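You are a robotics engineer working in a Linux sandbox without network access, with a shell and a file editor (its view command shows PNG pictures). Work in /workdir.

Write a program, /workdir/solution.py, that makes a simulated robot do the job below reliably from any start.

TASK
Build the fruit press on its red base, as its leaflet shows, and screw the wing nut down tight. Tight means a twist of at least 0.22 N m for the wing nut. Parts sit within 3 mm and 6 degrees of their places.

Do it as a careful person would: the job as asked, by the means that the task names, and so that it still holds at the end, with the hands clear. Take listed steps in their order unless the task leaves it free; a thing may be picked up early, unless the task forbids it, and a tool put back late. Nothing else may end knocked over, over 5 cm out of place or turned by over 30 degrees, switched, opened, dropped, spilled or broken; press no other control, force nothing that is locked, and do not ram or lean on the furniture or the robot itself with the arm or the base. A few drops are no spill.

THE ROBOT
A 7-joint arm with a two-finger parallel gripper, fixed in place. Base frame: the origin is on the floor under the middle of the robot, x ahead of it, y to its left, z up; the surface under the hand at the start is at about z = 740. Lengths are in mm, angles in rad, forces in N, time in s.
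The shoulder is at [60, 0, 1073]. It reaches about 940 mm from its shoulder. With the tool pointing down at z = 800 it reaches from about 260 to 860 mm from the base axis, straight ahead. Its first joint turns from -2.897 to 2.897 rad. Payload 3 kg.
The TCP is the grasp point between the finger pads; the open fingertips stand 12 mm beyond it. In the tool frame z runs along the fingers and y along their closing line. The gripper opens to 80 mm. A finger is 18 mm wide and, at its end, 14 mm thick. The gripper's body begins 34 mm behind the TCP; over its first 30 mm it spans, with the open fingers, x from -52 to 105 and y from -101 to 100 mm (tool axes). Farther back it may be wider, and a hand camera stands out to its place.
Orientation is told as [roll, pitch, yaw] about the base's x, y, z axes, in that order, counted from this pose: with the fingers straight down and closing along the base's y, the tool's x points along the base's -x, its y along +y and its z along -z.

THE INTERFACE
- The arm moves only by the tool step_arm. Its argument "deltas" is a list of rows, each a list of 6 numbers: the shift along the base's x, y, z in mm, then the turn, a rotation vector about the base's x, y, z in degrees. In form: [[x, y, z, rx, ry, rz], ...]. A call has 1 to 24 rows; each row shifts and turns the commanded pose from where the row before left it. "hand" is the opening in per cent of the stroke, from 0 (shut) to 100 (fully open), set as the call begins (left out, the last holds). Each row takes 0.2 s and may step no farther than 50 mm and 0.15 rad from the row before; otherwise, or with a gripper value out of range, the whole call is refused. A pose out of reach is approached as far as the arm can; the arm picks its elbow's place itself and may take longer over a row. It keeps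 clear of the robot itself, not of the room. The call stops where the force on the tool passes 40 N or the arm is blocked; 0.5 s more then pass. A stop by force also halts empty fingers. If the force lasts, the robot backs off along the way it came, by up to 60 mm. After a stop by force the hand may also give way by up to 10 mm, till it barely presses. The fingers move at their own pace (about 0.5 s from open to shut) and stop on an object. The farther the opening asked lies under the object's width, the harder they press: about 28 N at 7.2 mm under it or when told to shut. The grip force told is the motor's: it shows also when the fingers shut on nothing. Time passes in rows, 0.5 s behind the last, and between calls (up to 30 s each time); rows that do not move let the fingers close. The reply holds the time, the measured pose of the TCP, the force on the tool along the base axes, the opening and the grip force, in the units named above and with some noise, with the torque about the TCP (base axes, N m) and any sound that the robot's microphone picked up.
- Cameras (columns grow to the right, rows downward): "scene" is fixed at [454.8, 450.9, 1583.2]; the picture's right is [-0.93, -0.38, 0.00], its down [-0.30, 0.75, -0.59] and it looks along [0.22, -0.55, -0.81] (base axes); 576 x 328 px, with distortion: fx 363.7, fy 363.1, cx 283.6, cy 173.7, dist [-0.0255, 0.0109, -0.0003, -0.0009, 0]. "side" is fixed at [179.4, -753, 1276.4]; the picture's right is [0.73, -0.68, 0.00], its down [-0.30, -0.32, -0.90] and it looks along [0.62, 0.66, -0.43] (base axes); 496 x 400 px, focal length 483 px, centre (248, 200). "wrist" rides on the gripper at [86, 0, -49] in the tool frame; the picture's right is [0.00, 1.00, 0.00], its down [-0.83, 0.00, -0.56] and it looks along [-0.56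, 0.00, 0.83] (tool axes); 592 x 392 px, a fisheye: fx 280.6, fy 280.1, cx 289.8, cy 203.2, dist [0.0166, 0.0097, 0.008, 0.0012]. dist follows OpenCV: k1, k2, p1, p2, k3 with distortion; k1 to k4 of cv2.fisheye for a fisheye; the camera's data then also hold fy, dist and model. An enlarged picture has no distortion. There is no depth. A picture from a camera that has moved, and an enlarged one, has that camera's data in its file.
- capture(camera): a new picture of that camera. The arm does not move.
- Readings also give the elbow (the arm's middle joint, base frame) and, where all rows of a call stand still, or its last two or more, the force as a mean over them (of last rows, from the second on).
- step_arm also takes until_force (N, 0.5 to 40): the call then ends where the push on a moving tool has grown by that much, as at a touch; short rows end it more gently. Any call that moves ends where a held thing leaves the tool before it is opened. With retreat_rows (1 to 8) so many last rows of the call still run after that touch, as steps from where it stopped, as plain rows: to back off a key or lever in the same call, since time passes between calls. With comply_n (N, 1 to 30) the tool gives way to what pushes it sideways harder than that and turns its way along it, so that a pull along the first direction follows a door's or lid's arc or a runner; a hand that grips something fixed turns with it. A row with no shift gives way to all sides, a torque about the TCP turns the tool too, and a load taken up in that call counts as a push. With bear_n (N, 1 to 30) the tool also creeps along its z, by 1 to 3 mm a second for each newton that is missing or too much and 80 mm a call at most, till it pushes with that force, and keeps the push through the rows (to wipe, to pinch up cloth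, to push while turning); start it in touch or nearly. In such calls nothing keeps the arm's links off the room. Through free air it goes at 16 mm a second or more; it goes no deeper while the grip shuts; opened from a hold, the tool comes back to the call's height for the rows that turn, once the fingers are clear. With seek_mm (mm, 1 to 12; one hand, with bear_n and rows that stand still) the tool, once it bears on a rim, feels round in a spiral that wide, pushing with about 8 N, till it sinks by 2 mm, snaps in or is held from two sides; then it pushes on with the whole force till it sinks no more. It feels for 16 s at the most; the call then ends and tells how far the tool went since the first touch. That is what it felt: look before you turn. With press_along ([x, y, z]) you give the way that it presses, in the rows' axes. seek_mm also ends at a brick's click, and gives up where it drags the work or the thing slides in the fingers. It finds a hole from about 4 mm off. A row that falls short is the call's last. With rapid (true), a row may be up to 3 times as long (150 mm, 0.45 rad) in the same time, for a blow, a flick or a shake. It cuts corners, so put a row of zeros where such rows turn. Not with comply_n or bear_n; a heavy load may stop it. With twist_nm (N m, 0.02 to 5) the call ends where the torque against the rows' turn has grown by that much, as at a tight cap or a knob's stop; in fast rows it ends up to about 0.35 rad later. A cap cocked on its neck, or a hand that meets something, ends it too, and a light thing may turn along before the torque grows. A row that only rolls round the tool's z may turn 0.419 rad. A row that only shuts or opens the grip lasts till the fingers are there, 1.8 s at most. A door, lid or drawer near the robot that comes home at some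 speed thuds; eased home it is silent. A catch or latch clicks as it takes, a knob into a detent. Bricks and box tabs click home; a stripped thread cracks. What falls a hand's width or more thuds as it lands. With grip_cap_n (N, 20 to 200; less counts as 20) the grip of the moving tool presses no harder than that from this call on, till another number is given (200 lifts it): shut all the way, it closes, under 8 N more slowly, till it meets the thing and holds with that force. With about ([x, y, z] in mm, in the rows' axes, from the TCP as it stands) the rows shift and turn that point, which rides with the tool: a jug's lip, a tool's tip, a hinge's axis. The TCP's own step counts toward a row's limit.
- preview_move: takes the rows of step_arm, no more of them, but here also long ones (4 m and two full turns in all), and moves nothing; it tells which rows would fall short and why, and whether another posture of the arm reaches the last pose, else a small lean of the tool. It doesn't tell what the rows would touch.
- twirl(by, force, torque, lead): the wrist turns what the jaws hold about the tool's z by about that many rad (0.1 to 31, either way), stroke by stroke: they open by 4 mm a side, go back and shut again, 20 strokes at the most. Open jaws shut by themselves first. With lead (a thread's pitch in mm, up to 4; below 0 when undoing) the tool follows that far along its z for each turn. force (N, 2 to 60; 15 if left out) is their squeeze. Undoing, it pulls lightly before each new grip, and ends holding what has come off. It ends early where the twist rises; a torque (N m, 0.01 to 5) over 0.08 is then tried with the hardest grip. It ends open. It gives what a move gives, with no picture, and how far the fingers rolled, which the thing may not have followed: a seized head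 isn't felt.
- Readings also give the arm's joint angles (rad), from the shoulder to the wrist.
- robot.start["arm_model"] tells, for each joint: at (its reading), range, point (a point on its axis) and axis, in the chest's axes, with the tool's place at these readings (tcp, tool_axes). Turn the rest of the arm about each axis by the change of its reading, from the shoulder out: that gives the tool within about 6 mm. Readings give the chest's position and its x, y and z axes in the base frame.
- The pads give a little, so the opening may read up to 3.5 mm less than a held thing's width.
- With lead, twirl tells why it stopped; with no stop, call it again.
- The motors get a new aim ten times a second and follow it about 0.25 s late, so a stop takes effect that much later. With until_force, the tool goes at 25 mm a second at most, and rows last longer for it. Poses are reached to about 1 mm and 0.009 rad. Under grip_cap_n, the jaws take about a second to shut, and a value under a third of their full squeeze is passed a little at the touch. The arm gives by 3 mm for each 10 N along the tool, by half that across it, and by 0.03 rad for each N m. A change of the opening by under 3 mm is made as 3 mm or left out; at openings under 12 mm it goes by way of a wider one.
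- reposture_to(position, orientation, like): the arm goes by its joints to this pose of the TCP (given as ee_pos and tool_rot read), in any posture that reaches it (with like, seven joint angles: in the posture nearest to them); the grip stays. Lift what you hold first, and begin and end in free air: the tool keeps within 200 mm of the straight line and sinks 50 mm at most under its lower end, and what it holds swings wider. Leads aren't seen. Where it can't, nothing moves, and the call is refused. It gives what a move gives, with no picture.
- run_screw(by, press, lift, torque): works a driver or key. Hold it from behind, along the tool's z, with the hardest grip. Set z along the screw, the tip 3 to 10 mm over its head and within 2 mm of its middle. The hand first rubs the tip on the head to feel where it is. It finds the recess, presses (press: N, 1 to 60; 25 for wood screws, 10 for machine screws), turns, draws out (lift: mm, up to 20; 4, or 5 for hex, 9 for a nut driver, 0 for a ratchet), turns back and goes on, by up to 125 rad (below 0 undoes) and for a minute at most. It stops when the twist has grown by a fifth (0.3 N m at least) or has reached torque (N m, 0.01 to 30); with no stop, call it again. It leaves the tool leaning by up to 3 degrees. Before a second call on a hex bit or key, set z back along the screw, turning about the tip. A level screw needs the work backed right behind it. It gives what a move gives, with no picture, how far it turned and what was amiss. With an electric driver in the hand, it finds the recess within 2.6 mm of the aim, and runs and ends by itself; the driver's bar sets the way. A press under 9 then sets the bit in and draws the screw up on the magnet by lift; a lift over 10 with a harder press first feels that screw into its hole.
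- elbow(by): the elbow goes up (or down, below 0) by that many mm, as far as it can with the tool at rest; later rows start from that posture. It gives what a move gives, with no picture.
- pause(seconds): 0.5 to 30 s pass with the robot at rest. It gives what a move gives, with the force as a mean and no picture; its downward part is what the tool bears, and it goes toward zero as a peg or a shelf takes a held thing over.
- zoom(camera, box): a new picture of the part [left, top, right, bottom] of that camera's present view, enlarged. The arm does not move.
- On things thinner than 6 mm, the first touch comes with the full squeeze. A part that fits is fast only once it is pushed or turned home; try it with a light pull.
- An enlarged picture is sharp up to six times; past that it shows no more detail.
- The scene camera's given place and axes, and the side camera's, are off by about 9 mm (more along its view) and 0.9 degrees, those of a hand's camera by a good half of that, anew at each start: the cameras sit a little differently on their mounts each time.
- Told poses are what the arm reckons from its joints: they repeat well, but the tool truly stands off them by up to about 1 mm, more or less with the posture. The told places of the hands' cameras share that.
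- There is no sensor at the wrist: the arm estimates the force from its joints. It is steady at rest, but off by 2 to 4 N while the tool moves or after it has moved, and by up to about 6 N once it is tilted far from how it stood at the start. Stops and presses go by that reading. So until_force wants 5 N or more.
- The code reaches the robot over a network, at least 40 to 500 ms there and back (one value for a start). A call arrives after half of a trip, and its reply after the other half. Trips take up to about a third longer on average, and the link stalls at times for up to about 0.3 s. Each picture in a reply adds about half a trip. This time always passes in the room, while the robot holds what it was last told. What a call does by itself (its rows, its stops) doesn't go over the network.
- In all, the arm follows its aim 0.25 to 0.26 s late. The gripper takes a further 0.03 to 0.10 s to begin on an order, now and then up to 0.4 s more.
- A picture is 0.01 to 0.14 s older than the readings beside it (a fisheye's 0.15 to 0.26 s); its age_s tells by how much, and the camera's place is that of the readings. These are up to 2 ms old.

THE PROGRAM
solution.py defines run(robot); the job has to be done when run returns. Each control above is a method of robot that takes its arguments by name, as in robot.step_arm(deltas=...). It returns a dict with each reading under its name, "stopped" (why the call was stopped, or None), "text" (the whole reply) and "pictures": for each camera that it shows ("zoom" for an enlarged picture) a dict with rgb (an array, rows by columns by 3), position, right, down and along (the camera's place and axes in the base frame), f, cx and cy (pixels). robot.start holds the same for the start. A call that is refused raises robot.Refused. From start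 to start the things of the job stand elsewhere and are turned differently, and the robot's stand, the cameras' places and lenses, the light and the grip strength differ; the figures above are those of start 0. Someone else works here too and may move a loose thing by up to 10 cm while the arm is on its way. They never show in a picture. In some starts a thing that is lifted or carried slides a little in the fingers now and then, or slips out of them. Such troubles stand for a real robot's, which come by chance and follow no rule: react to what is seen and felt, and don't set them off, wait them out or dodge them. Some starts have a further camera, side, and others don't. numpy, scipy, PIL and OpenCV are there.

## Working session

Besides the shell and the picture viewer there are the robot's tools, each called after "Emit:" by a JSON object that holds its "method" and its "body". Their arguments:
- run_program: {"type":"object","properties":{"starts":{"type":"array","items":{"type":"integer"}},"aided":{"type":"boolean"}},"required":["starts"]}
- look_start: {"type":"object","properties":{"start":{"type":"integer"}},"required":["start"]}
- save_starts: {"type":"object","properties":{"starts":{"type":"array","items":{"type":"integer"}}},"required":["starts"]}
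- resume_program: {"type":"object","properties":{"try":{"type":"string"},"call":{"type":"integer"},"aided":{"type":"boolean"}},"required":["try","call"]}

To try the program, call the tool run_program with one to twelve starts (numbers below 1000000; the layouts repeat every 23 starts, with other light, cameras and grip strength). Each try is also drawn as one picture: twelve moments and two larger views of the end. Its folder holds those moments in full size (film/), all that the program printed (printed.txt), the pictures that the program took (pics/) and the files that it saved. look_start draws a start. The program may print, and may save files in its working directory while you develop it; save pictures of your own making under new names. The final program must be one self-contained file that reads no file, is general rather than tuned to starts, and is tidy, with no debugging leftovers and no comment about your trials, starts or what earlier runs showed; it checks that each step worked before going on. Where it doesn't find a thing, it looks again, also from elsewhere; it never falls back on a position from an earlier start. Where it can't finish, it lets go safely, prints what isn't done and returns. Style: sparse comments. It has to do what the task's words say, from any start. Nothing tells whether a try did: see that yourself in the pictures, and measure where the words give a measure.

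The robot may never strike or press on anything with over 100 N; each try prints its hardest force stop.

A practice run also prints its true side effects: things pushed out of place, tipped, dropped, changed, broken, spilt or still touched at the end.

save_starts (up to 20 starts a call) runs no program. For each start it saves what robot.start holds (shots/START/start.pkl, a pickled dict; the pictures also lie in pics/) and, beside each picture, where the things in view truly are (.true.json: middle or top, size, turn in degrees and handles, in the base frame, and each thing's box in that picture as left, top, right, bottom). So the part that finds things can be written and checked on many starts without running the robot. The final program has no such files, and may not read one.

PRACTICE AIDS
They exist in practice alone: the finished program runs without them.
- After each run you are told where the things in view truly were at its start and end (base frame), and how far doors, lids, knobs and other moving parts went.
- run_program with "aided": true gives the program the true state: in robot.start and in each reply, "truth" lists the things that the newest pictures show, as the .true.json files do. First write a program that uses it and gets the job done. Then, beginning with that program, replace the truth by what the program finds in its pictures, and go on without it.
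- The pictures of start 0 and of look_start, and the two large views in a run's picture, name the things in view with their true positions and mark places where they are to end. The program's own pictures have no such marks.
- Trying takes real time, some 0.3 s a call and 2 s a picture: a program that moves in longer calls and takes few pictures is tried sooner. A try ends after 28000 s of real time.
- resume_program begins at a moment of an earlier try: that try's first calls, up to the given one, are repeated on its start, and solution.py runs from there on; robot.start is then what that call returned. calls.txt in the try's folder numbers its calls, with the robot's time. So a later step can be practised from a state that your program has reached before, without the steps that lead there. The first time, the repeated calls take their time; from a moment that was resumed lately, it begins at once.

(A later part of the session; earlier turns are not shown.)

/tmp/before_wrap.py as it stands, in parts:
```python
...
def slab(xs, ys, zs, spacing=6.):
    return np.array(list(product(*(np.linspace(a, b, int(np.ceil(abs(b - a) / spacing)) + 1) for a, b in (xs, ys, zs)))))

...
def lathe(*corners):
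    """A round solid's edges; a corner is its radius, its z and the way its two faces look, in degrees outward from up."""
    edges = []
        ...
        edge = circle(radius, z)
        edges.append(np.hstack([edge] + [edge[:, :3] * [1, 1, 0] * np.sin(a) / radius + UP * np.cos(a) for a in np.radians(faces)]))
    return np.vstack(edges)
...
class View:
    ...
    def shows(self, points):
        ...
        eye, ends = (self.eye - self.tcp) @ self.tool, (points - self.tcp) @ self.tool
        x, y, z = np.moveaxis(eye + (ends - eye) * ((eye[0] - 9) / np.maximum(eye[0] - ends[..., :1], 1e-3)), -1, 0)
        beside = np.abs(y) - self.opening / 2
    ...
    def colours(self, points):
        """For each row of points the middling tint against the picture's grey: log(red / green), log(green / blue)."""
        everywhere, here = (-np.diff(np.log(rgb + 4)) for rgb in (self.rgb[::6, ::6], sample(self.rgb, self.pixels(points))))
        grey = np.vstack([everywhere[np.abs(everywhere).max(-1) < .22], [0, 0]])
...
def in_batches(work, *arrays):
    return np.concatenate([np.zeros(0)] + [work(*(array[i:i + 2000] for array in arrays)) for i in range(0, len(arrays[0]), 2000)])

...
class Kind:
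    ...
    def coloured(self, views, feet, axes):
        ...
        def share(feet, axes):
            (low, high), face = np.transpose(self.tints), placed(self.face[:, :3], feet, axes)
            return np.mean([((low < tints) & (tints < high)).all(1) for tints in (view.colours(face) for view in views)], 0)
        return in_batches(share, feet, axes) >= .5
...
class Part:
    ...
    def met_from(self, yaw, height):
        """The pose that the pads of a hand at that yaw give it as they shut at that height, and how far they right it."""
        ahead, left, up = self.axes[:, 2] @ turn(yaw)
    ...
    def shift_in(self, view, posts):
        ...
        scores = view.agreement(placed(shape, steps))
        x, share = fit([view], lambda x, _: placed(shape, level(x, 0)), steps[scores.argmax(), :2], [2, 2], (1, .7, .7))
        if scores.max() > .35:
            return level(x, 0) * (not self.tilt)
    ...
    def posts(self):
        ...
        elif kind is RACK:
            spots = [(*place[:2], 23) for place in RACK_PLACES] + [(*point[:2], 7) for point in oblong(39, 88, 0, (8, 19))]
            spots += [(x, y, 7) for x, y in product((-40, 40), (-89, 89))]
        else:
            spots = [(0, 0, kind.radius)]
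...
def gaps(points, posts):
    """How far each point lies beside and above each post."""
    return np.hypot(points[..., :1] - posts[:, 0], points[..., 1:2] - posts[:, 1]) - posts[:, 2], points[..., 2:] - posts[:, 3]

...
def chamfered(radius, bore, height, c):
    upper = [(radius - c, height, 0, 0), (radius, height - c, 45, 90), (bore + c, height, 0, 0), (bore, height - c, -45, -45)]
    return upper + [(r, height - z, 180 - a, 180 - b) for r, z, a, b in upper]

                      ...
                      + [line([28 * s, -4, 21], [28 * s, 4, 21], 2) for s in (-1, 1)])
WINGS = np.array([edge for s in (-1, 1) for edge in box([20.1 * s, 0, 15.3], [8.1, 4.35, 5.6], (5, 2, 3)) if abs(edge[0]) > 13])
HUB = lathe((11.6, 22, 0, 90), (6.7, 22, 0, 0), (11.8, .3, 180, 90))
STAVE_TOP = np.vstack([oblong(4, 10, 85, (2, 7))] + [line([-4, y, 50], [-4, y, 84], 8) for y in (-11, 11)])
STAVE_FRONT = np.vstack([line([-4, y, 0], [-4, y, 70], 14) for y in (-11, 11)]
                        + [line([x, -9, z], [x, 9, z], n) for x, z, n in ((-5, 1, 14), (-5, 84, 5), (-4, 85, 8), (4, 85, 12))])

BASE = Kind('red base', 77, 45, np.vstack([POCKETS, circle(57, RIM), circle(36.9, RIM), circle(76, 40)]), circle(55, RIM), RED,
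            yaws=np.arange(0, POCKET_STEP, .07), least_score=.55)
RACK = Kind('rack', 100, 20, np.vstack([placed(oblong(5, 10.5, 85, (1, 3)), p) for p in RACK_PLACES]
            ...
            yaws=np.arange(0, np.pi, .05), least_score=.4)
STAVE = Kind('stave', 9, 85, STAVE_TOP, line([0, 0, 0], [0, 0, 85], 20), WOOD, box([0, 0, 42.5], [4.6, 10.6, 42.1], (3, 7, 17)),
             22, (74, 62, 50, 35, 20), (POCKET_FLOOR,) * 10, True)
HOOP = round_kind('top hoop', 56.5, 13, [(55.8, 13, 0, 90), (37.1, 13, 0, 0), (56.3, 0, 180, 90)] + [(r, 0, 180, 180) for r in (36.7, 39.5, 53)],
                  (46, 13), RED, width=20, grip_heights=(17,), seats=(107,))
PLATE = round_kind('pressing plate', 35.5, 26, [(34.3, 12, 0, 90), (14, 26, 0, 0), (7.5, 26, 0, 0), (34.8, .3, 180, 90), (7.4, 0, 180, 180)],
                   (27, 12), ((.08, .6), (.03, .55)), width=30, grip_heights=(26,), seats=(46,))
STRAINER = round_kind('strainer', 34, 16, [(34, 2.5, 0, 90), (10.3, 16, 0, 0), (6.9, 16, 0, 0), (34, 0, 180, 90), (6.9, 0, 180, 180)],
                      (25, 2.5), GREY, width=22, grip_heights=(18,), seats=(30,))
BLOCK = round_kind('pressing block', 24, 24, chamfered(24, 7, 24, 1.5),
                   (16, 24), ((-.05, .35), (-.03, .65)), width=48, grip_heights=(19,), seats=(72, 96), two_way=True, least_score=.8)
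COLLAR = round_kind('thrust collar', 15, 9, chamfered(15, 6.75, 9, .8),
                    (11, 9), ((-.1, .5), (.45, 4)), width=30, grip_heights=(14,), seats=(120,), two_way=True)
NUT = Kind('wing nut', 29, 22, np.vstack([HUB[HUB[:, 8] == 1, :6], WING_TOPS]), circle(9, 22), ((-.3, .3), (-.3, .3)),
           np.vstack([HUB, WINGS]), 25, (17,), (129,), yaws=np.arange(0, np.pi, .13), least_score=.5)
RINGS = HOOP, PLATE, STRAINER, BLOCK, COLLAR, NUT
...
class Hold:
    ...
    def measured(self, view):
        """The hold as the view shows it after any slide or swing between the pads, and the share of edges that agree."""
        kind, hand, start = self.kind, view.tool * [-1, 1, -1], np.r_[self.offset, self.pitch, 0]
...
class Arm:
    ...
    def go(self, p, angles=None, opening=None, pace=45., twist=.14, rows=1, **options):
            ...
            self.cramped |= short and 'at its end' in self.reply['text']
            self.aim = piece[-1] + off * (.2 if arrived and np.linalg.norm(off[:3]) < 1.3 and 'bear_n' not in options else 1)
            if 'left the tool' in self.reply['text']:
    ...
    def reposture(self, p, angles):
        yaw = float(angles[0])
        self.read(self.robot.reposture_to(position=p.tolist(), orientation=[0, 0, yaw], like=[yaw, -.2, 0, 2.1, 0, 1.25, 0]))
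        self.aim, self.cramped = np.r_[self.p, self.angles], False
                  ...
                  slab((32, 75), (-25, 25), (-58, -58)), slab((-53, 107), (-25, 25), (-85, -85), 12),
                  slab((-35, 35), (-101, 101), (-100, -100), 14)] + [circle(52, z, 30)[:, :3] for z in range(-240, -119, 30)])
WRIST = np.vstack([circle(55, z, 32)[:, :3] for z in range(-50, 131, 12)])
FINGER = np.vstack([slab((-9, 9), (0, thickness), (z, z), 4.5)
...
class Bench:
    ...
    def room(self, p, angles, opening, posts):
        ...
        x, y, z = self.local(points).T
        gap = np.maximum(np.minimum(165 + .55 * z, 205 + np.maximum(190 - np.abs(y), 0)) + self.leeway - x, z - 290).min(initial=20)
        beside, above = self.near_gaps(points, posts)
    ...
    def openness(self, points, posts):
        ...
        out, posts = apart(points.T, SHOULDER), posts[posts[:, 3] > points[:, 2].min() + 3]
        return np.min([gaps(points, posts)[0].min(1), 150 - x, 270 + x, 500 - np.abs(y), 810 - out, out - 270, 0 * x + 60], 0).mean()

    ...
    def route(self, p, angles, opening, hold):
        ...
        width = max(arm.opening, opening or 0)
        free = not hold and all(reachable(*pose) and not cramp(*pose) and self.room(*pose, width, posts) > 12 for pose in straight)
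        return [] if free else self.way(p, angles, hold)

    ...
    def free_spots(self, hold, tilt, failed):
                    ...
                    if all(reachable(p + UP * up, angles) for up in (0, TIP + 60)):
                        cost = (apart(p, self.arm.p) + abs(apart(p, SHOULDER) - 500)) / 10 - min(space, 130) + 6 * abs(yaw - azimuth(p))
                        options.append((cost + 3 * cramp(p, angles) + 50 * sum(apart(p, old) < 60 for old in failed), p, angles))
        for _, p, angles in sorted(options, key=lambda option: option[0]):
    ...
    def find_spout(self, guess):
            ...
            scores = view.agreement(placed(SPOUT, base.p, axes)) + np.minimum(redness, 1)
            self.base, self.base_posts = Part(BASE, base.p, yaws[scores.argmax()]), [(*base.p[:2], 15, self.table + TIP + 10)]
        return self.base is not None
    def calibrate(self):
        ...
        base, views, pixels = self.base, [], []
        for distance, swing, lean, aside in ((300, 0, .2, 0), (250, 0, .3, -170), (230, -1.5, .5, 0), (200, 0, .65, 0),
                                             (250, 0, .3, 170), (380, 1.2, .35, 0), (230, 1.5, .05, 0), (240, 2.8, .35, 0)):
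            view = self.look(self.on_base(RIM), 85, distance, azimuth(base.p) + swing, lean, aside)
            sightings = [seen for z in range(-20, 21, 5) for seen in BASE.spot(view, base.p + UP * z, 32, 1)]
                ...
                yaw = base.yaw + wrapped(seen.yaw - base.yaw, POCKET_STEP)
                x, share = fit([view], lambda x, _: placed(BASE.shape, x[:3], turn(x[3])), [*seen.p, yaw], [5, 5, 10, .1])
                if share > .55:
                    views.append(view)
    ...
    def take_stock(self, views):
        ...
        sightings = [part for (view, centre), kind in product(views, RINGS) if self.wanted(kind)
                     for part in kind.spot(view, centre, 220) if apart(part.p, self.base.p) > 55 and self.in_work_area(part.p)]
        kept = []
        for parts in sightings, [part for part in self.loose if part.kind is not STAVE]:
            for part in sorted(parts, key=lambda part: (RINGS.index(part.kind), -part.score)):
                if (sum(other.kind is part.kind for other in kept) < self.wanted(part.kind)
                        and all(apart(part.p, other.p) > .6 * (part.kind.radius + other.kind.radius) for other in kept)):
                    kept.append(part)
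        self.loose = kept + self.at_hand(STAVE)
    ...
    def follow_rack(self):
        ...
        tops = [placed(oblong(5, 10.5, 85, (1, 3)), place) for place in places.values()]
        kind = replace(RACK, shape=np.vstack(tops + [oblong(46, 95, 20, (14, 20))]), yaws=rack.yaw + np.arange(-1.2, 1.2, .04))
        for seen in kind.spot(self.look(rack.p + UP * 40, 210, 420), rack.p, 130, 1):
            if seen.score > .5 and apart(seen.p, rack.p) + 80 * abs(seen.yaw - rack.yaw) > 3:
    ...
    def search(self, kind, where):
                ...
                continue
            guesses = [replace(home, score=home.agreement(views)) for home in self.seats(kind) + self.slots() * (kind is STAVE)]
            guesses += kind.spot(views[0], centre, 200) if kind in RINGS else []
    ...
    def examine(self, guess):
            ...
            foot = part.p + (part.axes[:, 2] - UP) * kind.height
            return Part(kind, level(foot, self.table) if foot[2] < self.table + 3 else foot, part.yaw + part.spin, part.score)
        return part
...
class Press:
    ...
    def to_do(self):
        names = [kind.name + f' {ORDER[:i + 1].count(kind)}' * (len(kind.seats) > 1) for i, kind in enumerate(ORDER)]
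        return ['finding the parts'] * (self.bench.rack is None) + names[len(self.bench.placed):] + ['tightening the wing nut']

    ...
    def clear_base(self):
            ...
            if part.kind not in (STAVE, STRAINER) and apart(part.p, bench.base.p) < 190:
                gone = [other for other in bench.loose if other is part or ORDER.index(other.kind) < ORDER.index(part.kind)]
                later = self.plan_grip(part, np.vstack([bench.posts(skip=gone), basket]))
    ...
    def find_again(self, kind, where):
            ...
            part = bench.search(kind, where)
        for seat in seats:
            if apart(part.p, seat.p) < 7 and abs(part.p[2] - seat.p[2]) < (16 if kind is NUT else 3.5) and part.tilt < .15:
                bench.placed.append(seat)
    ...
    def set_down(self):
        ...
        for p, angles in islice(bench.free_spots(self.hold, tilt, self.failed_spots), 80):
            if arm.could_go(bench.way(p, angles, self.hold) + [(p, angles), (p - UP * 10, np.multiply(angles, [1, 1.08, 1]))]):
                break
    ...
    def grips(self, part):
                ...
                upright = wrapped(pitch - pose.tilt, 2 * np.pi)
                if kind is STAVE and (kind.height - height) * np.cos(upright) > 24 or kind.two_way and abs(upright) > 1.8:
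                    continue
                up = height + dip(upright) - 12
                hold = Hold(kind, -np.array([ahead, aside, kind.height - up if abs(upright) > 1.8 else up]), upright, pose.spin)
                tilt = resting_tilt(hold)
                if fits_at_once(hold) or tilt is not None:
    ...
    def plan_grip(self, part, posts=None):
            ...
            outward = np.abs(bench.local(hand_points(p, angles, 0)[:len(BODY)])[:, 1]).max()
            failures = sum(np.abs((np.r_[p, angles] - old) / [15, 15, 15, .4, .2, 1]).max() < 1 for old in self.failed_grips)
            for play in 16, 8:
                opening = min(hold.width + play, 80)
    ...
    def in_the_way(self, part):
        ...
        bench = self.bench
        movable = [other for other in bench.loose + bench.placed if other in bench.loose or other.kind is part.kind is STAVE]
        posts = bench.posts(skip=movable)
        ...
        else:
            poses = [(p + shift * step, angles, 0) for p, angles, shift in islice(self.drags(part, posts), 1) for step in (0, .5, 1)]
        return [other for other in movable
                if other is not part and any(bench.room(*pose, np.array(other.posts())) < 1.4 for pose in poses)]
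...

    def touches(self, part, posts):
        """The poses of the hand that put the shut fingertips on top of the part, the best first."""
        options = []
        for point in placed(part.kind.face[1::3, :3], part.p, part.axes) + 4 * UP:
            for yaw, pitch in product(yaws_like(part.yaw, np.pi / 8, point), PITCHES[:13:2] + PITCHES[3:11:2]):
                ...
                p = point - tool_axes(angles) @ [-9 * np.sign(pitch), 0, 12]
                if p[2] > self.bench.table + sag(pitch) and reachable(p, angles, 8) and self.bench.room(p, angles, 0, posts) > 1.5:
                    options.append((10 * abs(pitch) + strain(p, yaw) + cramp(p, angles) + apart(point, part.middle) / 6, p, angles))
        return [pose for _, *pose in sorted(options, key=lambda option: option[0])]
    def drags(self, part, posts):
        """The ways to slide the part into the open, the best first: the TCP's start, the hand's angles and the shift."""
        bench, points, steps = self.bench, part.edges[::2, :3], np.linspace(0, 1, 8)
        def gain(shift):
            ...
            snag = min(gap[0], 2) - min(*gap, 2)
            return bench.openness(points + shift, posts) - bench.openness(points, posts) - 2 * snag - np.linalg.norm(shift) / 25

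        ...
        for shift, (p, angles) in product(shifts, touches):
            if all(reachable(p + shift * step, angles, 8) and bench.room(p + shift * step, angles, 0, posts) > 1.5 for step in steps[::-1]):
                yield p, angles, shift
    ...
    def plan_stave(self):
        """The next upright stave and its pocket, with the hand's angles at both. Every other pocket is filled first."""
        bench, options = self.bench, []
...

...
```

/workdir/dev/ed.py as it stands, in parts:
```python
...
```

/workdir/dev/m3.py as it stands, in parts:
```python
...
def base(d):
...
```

```bash
cd /workdir; cat > /tmp/e7.py <<'EOF'
exec(open('/workdir/dev/ed.py').read())
sub('a', "    return np.array(list(product(*(np.linspace(a, b, int(np.ceil(abs(b - a) / spacing)) + 1) for a, b in (xs, ys, zs)))))",
 "    steps = [np.linspace(a, b, int(np.ceil(abs(b - a) / spacing)) + 1) for a, b in (xs, ys, zs)]\n    return np.array(list(product(*steps)))")
sub('b', "a corner is its radius, its z and the way its two faces look, in degrees outward from up.", "a corner is its radius, its z and its two faces' normals in degrees outward from up.")
sub('b', "        edges.append(np.hstack([edge] + [edge[:, :3] * [1, 1, 0] * np.sin(a) / radius + UP * np.cos(a) for a in np.radians(faces)]))",
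 "        normals = [edge[:, :3] * [1, 1, 0] * np.sin(a) / radius + UP * np.cos(a) for a in np.radians(faces)]\n        edges.append(np.hstack([edge] + normals))")
sub('b', "        everywhere, here = (-np.diff(np.log(rgb + 4)) for rgb in (self.rgb[::6, ::6], sample(self.rgb, self.pixels(points))))",
 "        everywhere = -np.diff(np.log(self.rgb[::6, ::6] + 4))\n        here = -np.diff(np.log(sample(self.rgb, self.pixels(points)) + 4))")
sub('b', "    return np.concatenate([np.zeros(0)] + [work(*(array[i:i + 2000] for array in arrays)) for i in range(0, len(arrays[0]), 2000)])",
 "    batches = [work(*(array[i:i + 2000] for array in arrays)) for i in range(0, len(arrays[0]), 2000)]\n    return np.concatenate([np.zeros(0)] + batches)")
sub('b', "        x, y, z = np.moveaxis(eye", "        _, y, z = np.moveaxis(eye")
sub('c', "            return np.mean([((low < tints) & (tints < high)).all(1) for tints in (view.colours(face) for view in views)], 0)",
 "            tints = np.array([view.colours(face) for view in views])\n            return ((low < tints) & (tints < high)).all(-1).mean(0)")
sub('c', "The pose that the pads of a hand at that yaw give it as they shut at that height, and how far they right it.", "The pose that pads at that yaw give it as they shut at that height, and how far they right it.")
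sub('c', """            spots = [(*place[:2], 23) for place in RACK_PLACES] + [(*point[:2], 7) for point in oblong(39, 88, 0, (8, 19))]
""", """            spots = [(*place[:2], 23) for place in RACK_PLACES]
            spots += [(*point[:2], 7) for point in oblong(39, 88, 0, (8, 19))]
""")
sub('c', "    return np.hypot(points[..., :1] - posts[:, 0], points[..., 1:2] - posts[:, 1]) - posts[:, 2], points[..., 2:] - posts[:, 3]",
 "    x, y, radius, top = posts.T\n    return np.hypot(points[..., :1] - x, points[..., 1:2] - y) - radius, points[..., 2:] - top")
sub('c', "(radius, height - c, 45, 90), (bore + c", "(radius, height - c, 45, 90),\n             (bore + c")
sub('c', "[8.1, 4.35, 5.6], (5, 2, 3)) if abs", "[8.1, 4.35, 5.6], (5, 2, 3))\n                  if abs")
sub('c', "+ [line([x, -9, z], [x, 9, z], n) for x, z, n in", "+ [line([x, -9, z], [x, 9, z], n)\n                           for x, z, n in")
sub('c', """circle(76, 40)]), circle(55, RIM), RED,
            yaws=""", """circle(76, 40)]),
            circle(55, RIM), RED, yaws=""")
sub('c', """WOOD, box([0, 0, 42.5], [4.6, 10.6, 42.1], (3, 7, 17)),
             22, (74, 62, 50, 35, 20), (POCKET_FLOOR,) * 10, True)""", """WOOD,
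             box([0, 0, 42.5], [4.6, 10.6, 42.1], (3, 7, 17)),
             width=22, grip_heights=(74, 62, 50, 35, 20), seats=(POCKET_FLOOR,) * 10, two_way=True)""")
sub('c', "HOOP = round_kind('top hoop', 56.5, 13, [(55.8, 13, 0, 90), (37.1, 13, 0, 0), (56.3, 0, 180, 90)] + [(r, 0, 180, 180) for r in (36.7, 39.5, 53)],",
 "HOOP = round_kind('top hoop', 56.5, 13,\n                  [(55.8, 13, 0, 90), (37.1, 13, 0, 0), (56.3, 0, 180, 90)]\n                  + [(r, 0, 180, 180) for r in (36.7, 39.5, 53)],")
sub('c', "round_kind('pressing plate', 35.5, 26, [", "round_kind('pressing plate', 35.5, 26,\n                   [")
sub('c', "round_kind('strainer', 34, 16, [", "round_kind('strainer', 34, 16,\n                      [")
sub('c', """chamfered(24, 7, 24, 1.5),
                   (16, 24), ((-.05, .35), (-.03, .65)), width=48""", """chamfered(24, 7, 24, 1.5), (16, 24), ((-.05, .35), (-.03, .65)),
                   width=48""")
sub('c', """chamfered(15, 6.75, 9, .8),
                    (11, 9), ((-.1, .5), (.45, 4)), width=30""", """chamfered(15, 6.75, 9, .8), (11, 9), ((-.1, .5), (.45, 4)),
                    width=30""")
sub('c', "np.vstack([HUB, WINGS]), 25, (17,), (129,), yaws=np.arange(0, np.pi, .13), least_score=.5)", "np.vstack([HUB, WINGS]), width=25, grip_heights=(17,), seats=(129,),\n           yaws=np.arange(0, np.pi, .13), least_score=.5)")
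sub('c', "The hold as the view shows it after any slide or swing between the pads, and the share of edges that agree.", "The hold as the view shows it after any slide or swing in the pads, and the share of edges that agree.")
sub('c', """        x, share = fit([view], lambda x, _: placed(shape, level(x, 0)), steps[scores.argmax(), :2], [2, 2], (1, .7, .7))
        dbg('last look', self.kind.name, x, round(scores.max(), 2), round(share, 2))  #dbg""", """        x, _ = fit([view], lambda x, _: placed(shape, level(x, 0)), steps[scores.argmax(), :2], [2, 2], (1, .7, .7))
        dbg('last look', self.kind.name, x, round(scores.max(), 2), round(_, 2), round(hidden.mean(), 2))  #dbg""")
sub('d', "            self.aim = piece[-1] + off * (.2 if arrived and np.linalg.norm(off[:3]) < 1.3 and 'bear_n' not in options else 1)",
 "            mere_scatter = arrived and np.linalg.norm(off[:3]) < 1.3 and 'bear_n' not in options\n            self.aim = piece[-1] + off * (.2 if mere_scatter else 1)")
sub('d', "        self.read(self.robot.reposture_to(position=p.tolist(), orientation=[0, 0, yaw], like=[yaw, -.2, 0, 2.1, 0, 1.25, 0]))",
 "        joints = [yaw, -.2, 0, 2.1, 0, 1.25, 0]\n        self.read(self.robot.reposture_to(position=p.tolist(), orientation=[0, 0, yaw], like=joints))")
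sub('d', "(-100, -100), 14)] + [circle", "(-100, -100), 14)]\n                 + [circle")
sub('e', "        gap = np.maximum(np.minimum(165 + .55 * z, 205 + np.maximum(190 - np.abs(y), 0)) + self.leeway - x, z - 290).min(initial=20)",
 "        stands = np.minimum(165 + .55 * z, 205 + np.maximum(190 - np.abs(y), 0)) + self.leeway\n        gap = np.maximum(stands - x, z - 290).min(initial=20)")
sub('e', "        return np.min([gaps(points, posts)[0].min(1), 150 - x, 270 + x, 500 - np.abs(y), 810 - out, out - 270, 0 * x + 60], 0).mean()",
 "        margins = [gaps(points, posts)[0].min(1), 150 - x, 270 + x, 500 - np.abs(y), 810 - out, out - 270]\n        return np.min(margins, 0, initial=60).mean()")
sub('e', """        free = not hold and all(reachable(*pose) and not cramp(*pose) and self.room(*pose, width, posts) > 12 for pose in straight)
        return [] if free else self.way(p, angles, hold)""", """        free = (reachable(*pose) and not cramp(*pose) and self.room(*pose, width, posts) > 12 for pose in straight)
        return [] if not hold and all(free) else self.way(p, angles, hold)""")
sub('e', """                        cost = (apart(p, self.arm.p) + abs(apart(p, SHOULDER) - 500)) / 10 - min(space, 130) + 6 * abs(yaw - azimuth(p))
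                        options.append((cost + 3 * cramp(p, angles) + 50 * sum(apart(p, old) < 60 for old in failed), p, angles))""",
"""                        cost = ((apart(p, self.arm.p) + abs(apart(p, SHOULDER) - 500)) / 10 - min(space, 130)
                                + 6 * abs(yaw - azimuth(p)) + 3 * cramp(p, angles)
                                + 50 * sum(apart(p, old) < 60 for old in failed))
                        options.append((cost, p, angles))""")
sub('e', "            self.base, self.base_posts = Part(BASE, base.p, yaws[scores.argmax()]), [(*base.p[:2], 15, self.table + TIP + 10)]",
 "            self.base = Part(BASE, base.p, yaws[scores.argmax()])\n            self.base_posts = [(*base.p[:2], 15, self.table + TIP + 10)]")
sub('e', """        for distance, swing, lean, aside in ((300, 0, .2, 0), (250, 0, .3, -170), (230, -1.5, .5, 0), (200, 0, .65, 0),
                                             (250, 0, .3, 170), (380, 1.2, .35, 0), (230, 1.5, .05, 0), (240, 2.8, .35, 0)):
""", """        viewpoints = ((300, 0, .2, 0), (250, 0, .3, -170), (230, -1.5, .5, 0), (200, 0, .65, 0),
                      (250, 0, .3, 170), (380, 1.2, .35, 0), (230, 1.5, .05, 0), (240, 2.8, .35, 0))
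        for distance, swing, lean, aside in viewpoints:
""")
sub('e', "turn(x[3])), [*seen.p, yaw], [5, 5, 10, .1])", "turn(x[3])),\n                               [*seen.p, yaw], [5, 5, 10, .1])")
sub('e', "for part in kind.spot(view, centre, 220) if apart(part.p, self.base.p) > 55", "for part in kind.spot(view, centre, 220)\n                     if apart(part.p, self.base.p) > 55")
sub('e', """                if (sum(other.kind is part.kind for other in kept) < self.wanted(part.kind)
                        and all(apart(part.p, other.p) > .6 * (part.kind.radius + other.kind.radius) for other in kept)):
""", """                alone = all(apart(part.p, other.p) > .6 * (part.kind.radius + other.kind.radius) for other in kept)
                if alone and sum(other.kind is part.kind for other in kept) < self.wanted(part.kind):
""")
sub('e', "        kind = replace(RACK, shape=np.vstack(tops + [oblong(46, 95, 20, (14, 20))]), yaws=", "        kind = replace(RACK, shape=np.vstack(tops + [oblong(46, 95, 20, (14, 20))]),\n                       yaws=")
sub('e', "            guesses = [replace(home, score=home.agreement(views)) for home in self.seats(kind) + self.slots() * (kind is STAVE)]",
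 "            homes = self.seats(kind) + self.slots() * (kind is STAVE)\n            guesses = [replace(home, score=home.agreement(views)) for home in homes]")
sub('e', "            return Part(kind, level(foot, self.table) if foot[2] < self.table + 3 else foot, part.yaw + part.spin, part.score)",
 "            foot = level(foot, self.table) if foot[2] < self.table + 3 else foot\n            return Part(kind, foot, part.yaw + part.spin, part.score)")
sub('f', "        return ['finding the parts'] * (self.bench.rack is None) + names[len(self.bench.placed):] + ['tightening the wing nut']",
 "        first = ['finding the parts'] if self.bench.rack is None else []\n        return first + names[len(self.bench.placed):] + ['tightening the wing nut']")
sub('f', "                gone = [other for other in bench.loose if other is part or ORDER.index(other.kind) < ORDER.index(part.kind)]",
 "                gone = [part] + [other for other in bench.loose if ORDER.index(other.kind) < ORDER.index(part.kind)]")
sub('f', """        for seat in seats:
            if apart(part.p, seat.p) < 7 and abs(part.p[2] - seat.p[2]) < (16 if kind is NUT else 3.5) and part.tilt < .15:""",
"""        slack = 16 if kind is NUT else 3.5
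        for seat in seats:
            if apart(part.p, seat.p) < 7 and abs(part.p[2] - seat.p[2]) < slack and part.tilt < .15:""")
sub('f', "            if arm.could_go(bench.way(p, angles, self.hold) + [(p, angles), (p - UP * 10, np.multiply(angles, [1, 1.08, 1]))]):",
 "            beyond = p - UP * 10, np.multiply(angles, [1, 1.08, 1])\n            if arm.could_go(bench.way(p, angles, self.hold) + [(p, angles), beyond]):")
sub('f', """                if kind is STAVE and (kind.height - height) * np.cos(upright) > 24 or kind.two_way and abs(upright) > 1.8:
                    continue
                up = height + dip(upright) - 12
                hold = Hold(kind, -np.array([ahead, aside, kind.height - up if abs(upright) > 1.8 else up]), upright, pose.spin)
""", """                inverted = abs(upright) > 1.8
                if kind is STAVE and (kind.height - height) * np.cos(upright) > 24 or kind.two_way and inverted:
                    continue
                up = height + dip(upright) - 12
                hold = Hold(kind, -np.array([ahead, aside, kind.height - up if inverted else up]), upright, pose.spin)
""")
sub('f', "[15, 15, 15, .4, .2, 1]).max() < 1 for old in self.failed_grips)", "[15, 15, 15, .4, .2, 1]).max() < 1\n                           for old in self.failed_grips)")
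sub('f', "        movable = [other for other in bench.loose + bench.placed if other in bench.loose or other.kind is part.kind is STAVE]",
 "        movable = bench.loose + [other for other in bench.placed if other.kind is part.kind is STAVE]")
sub('f', "            poses = [(p + shift * step, angles, 0) for p, angles, shift in islice(self.drags(part, posts), 1) for step in (0, .5, 1)]",
 "            poses = [(p + shift * step, angles, 0)\n                     for p, angles, shift in islice(self.drags(part, posts), 1) for step in (0, .5, 1)]")
sub('f', """        options = []
        for point in placed(part.kind.face[1::3""", """        bench, options = self.bench, []
        for point in placed(part.kind.face[1::3""")
sub('f', """                if p[2] > self.bench.table + sag(pitch) and reachable(p, angles, 8) and self.bench.room(p, angles, 0, posts) > 1.5:
                    options.append((10 * abs(pitch) + strain(p, yaw) + cramp(p, angles) + apart(point, part.middle) / 6, p, angles))""",
"""                if p[2] > bench.table + sag(pitch) and self.can_slide(p, angles, posts):
                    cost = 10 * abs(pitch) + strain(p, yaw) + cramp(p, angles) + apart(point, part.middle) / 6
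                    options.append((cost, p, angles))""")
sub('f', """    def touches(self, part, posts):""", """    def can_slide(self, p, angles, posts):
        return reachable(p, angles, 8) and self.bench.room(p, angles, 0, posts) > 1.5

    def touches(self, part, posts):""")
sub('f', "The ways to slide the part into the open, the best first: the TCP's start, the hand's angles and the shift.", "The ways to slide the part into the open, the best first: the TCP's start, the angles and the shift.")
sub('f', "            return bench.openness(points + shift, posts) - bench.openness(points, posts) - 2 * snag - np.linalg.norm(shift) / 25",
 "            opened = bench.openness(points + shift, posts) - bench.openness(points, posts)\n            return opened - 2 * snag - np.linalg.norm(shift) / 25")
sub('f', "            if all(reachable(p + shift * step, angles, 8) and bench.room(p + shift * step, angles, 0, posts) > 1.5 for step in steps[::-1]):",
 "            if all(self.can_slide(p + shift * step, angles, posts) for step in steps[::-1]):")
sub('f', "        free = [pocket for pocket in bench.seats(STAVE) if np.maximum", "        free = [pocket for pocket in bench.seats(STAVE)\n                if np.maximum")
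sub('f', "            mates = [other for other in upright if (np.abs(", "            mates = [other for other in upright\n                     if (np.abs(")
sub('f', """                            cost = (10 * abs(pitch) + 3 * inward + 40 * max(pitch * (-1 if inward else 1), 0) - min(room, 6)
                                    + strain(p, yaw) + strain(pocket.p, turned) / 2 + apart(p, bench.base.p) / 15
                                    + 20 * failures - 10 * (not mates))""", """                            cost = (10 * abs(pitch) + 3 * inward + 40 * max(-pitch if inward else pitch, 0)
                                    + strain(p, yaw) + strain(pocket.p, turned) / 2 + apart(p, bench.base.p) / 15
                                    + 20 * failures - min(room, 6) - 10 * (not mates))""")
sub('f', """        x, share = max((fit([view], lambda x, _: placed(STAVE_TOP, level(x, stave.p[2]), turn(x[2])),
                            [*(stave.p + turn(yaw) @ [0, aside, 0])[:2], yaw], [2, 2, .03]) for aside in (0, -1.5, 1.5)),
                       key=lambda result: result[1])""", """        fits = [fit([view], lambda x, _: placed(STAVE_TOP, level(x, stave.p[2]), turn(x[2])),
                    [*(stave.p + turn(yaw) @ [0, aside, 0])[:2], yaw], [2, 2, .03]) for aside in (0, -1.5, 1.5)]
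        x, share = max(fits, key=lambda result: result[1])""")
sub('f', "        hub = np.vstack([circle(11.6, 22), circle(12.5, 21)] + [line(across * y + 2 * UP, across * y + 20 * UP, 6) for y in (-12.5, 12.5)])",
 "        flanks = [line(across * y + 2 * UP, across * y + 20 * UP, 6) for y in (-12.5, 12.5)]\n        hub = np.vstack([circle(11.6, 22), circle(12.5, 21)] + flanks)")
EOF
python3 /tmp/e7.py; python3 build.py final; awk 'length($0) > 120 {print NR ": " $0}' solution.py
python3 - <<'EOF'
import numpy as np, dataclasses
A, B = {}, {}
exec(open('/tmp/before_wrap.py').read(), A); exec(open('/workdir/solution.py').read(), B)
def same(a, b):
    if dataclasses.is_dataclass(a) and not isinstance(a, type): return all(same(getattr(a, f), getattr(b, f)) for f in vars(a))
    if isinstance(a, (list, tuple)): return len(a) == len(b) and all(same(x, y) for x, y in zip(a, b))
    return np.array_equal(a, b)
print([k for k in A if k.isupper() and not same(A[k], B[k])])
print(np.min([np.array([70., 3]), np.array([80., 90])], 0, initial=60))
EOF
```

```text
1693 lines
[]
[60.  3.]
```

```bash
cd /workdir; python3 build.py
```

```text
1765 lines
```

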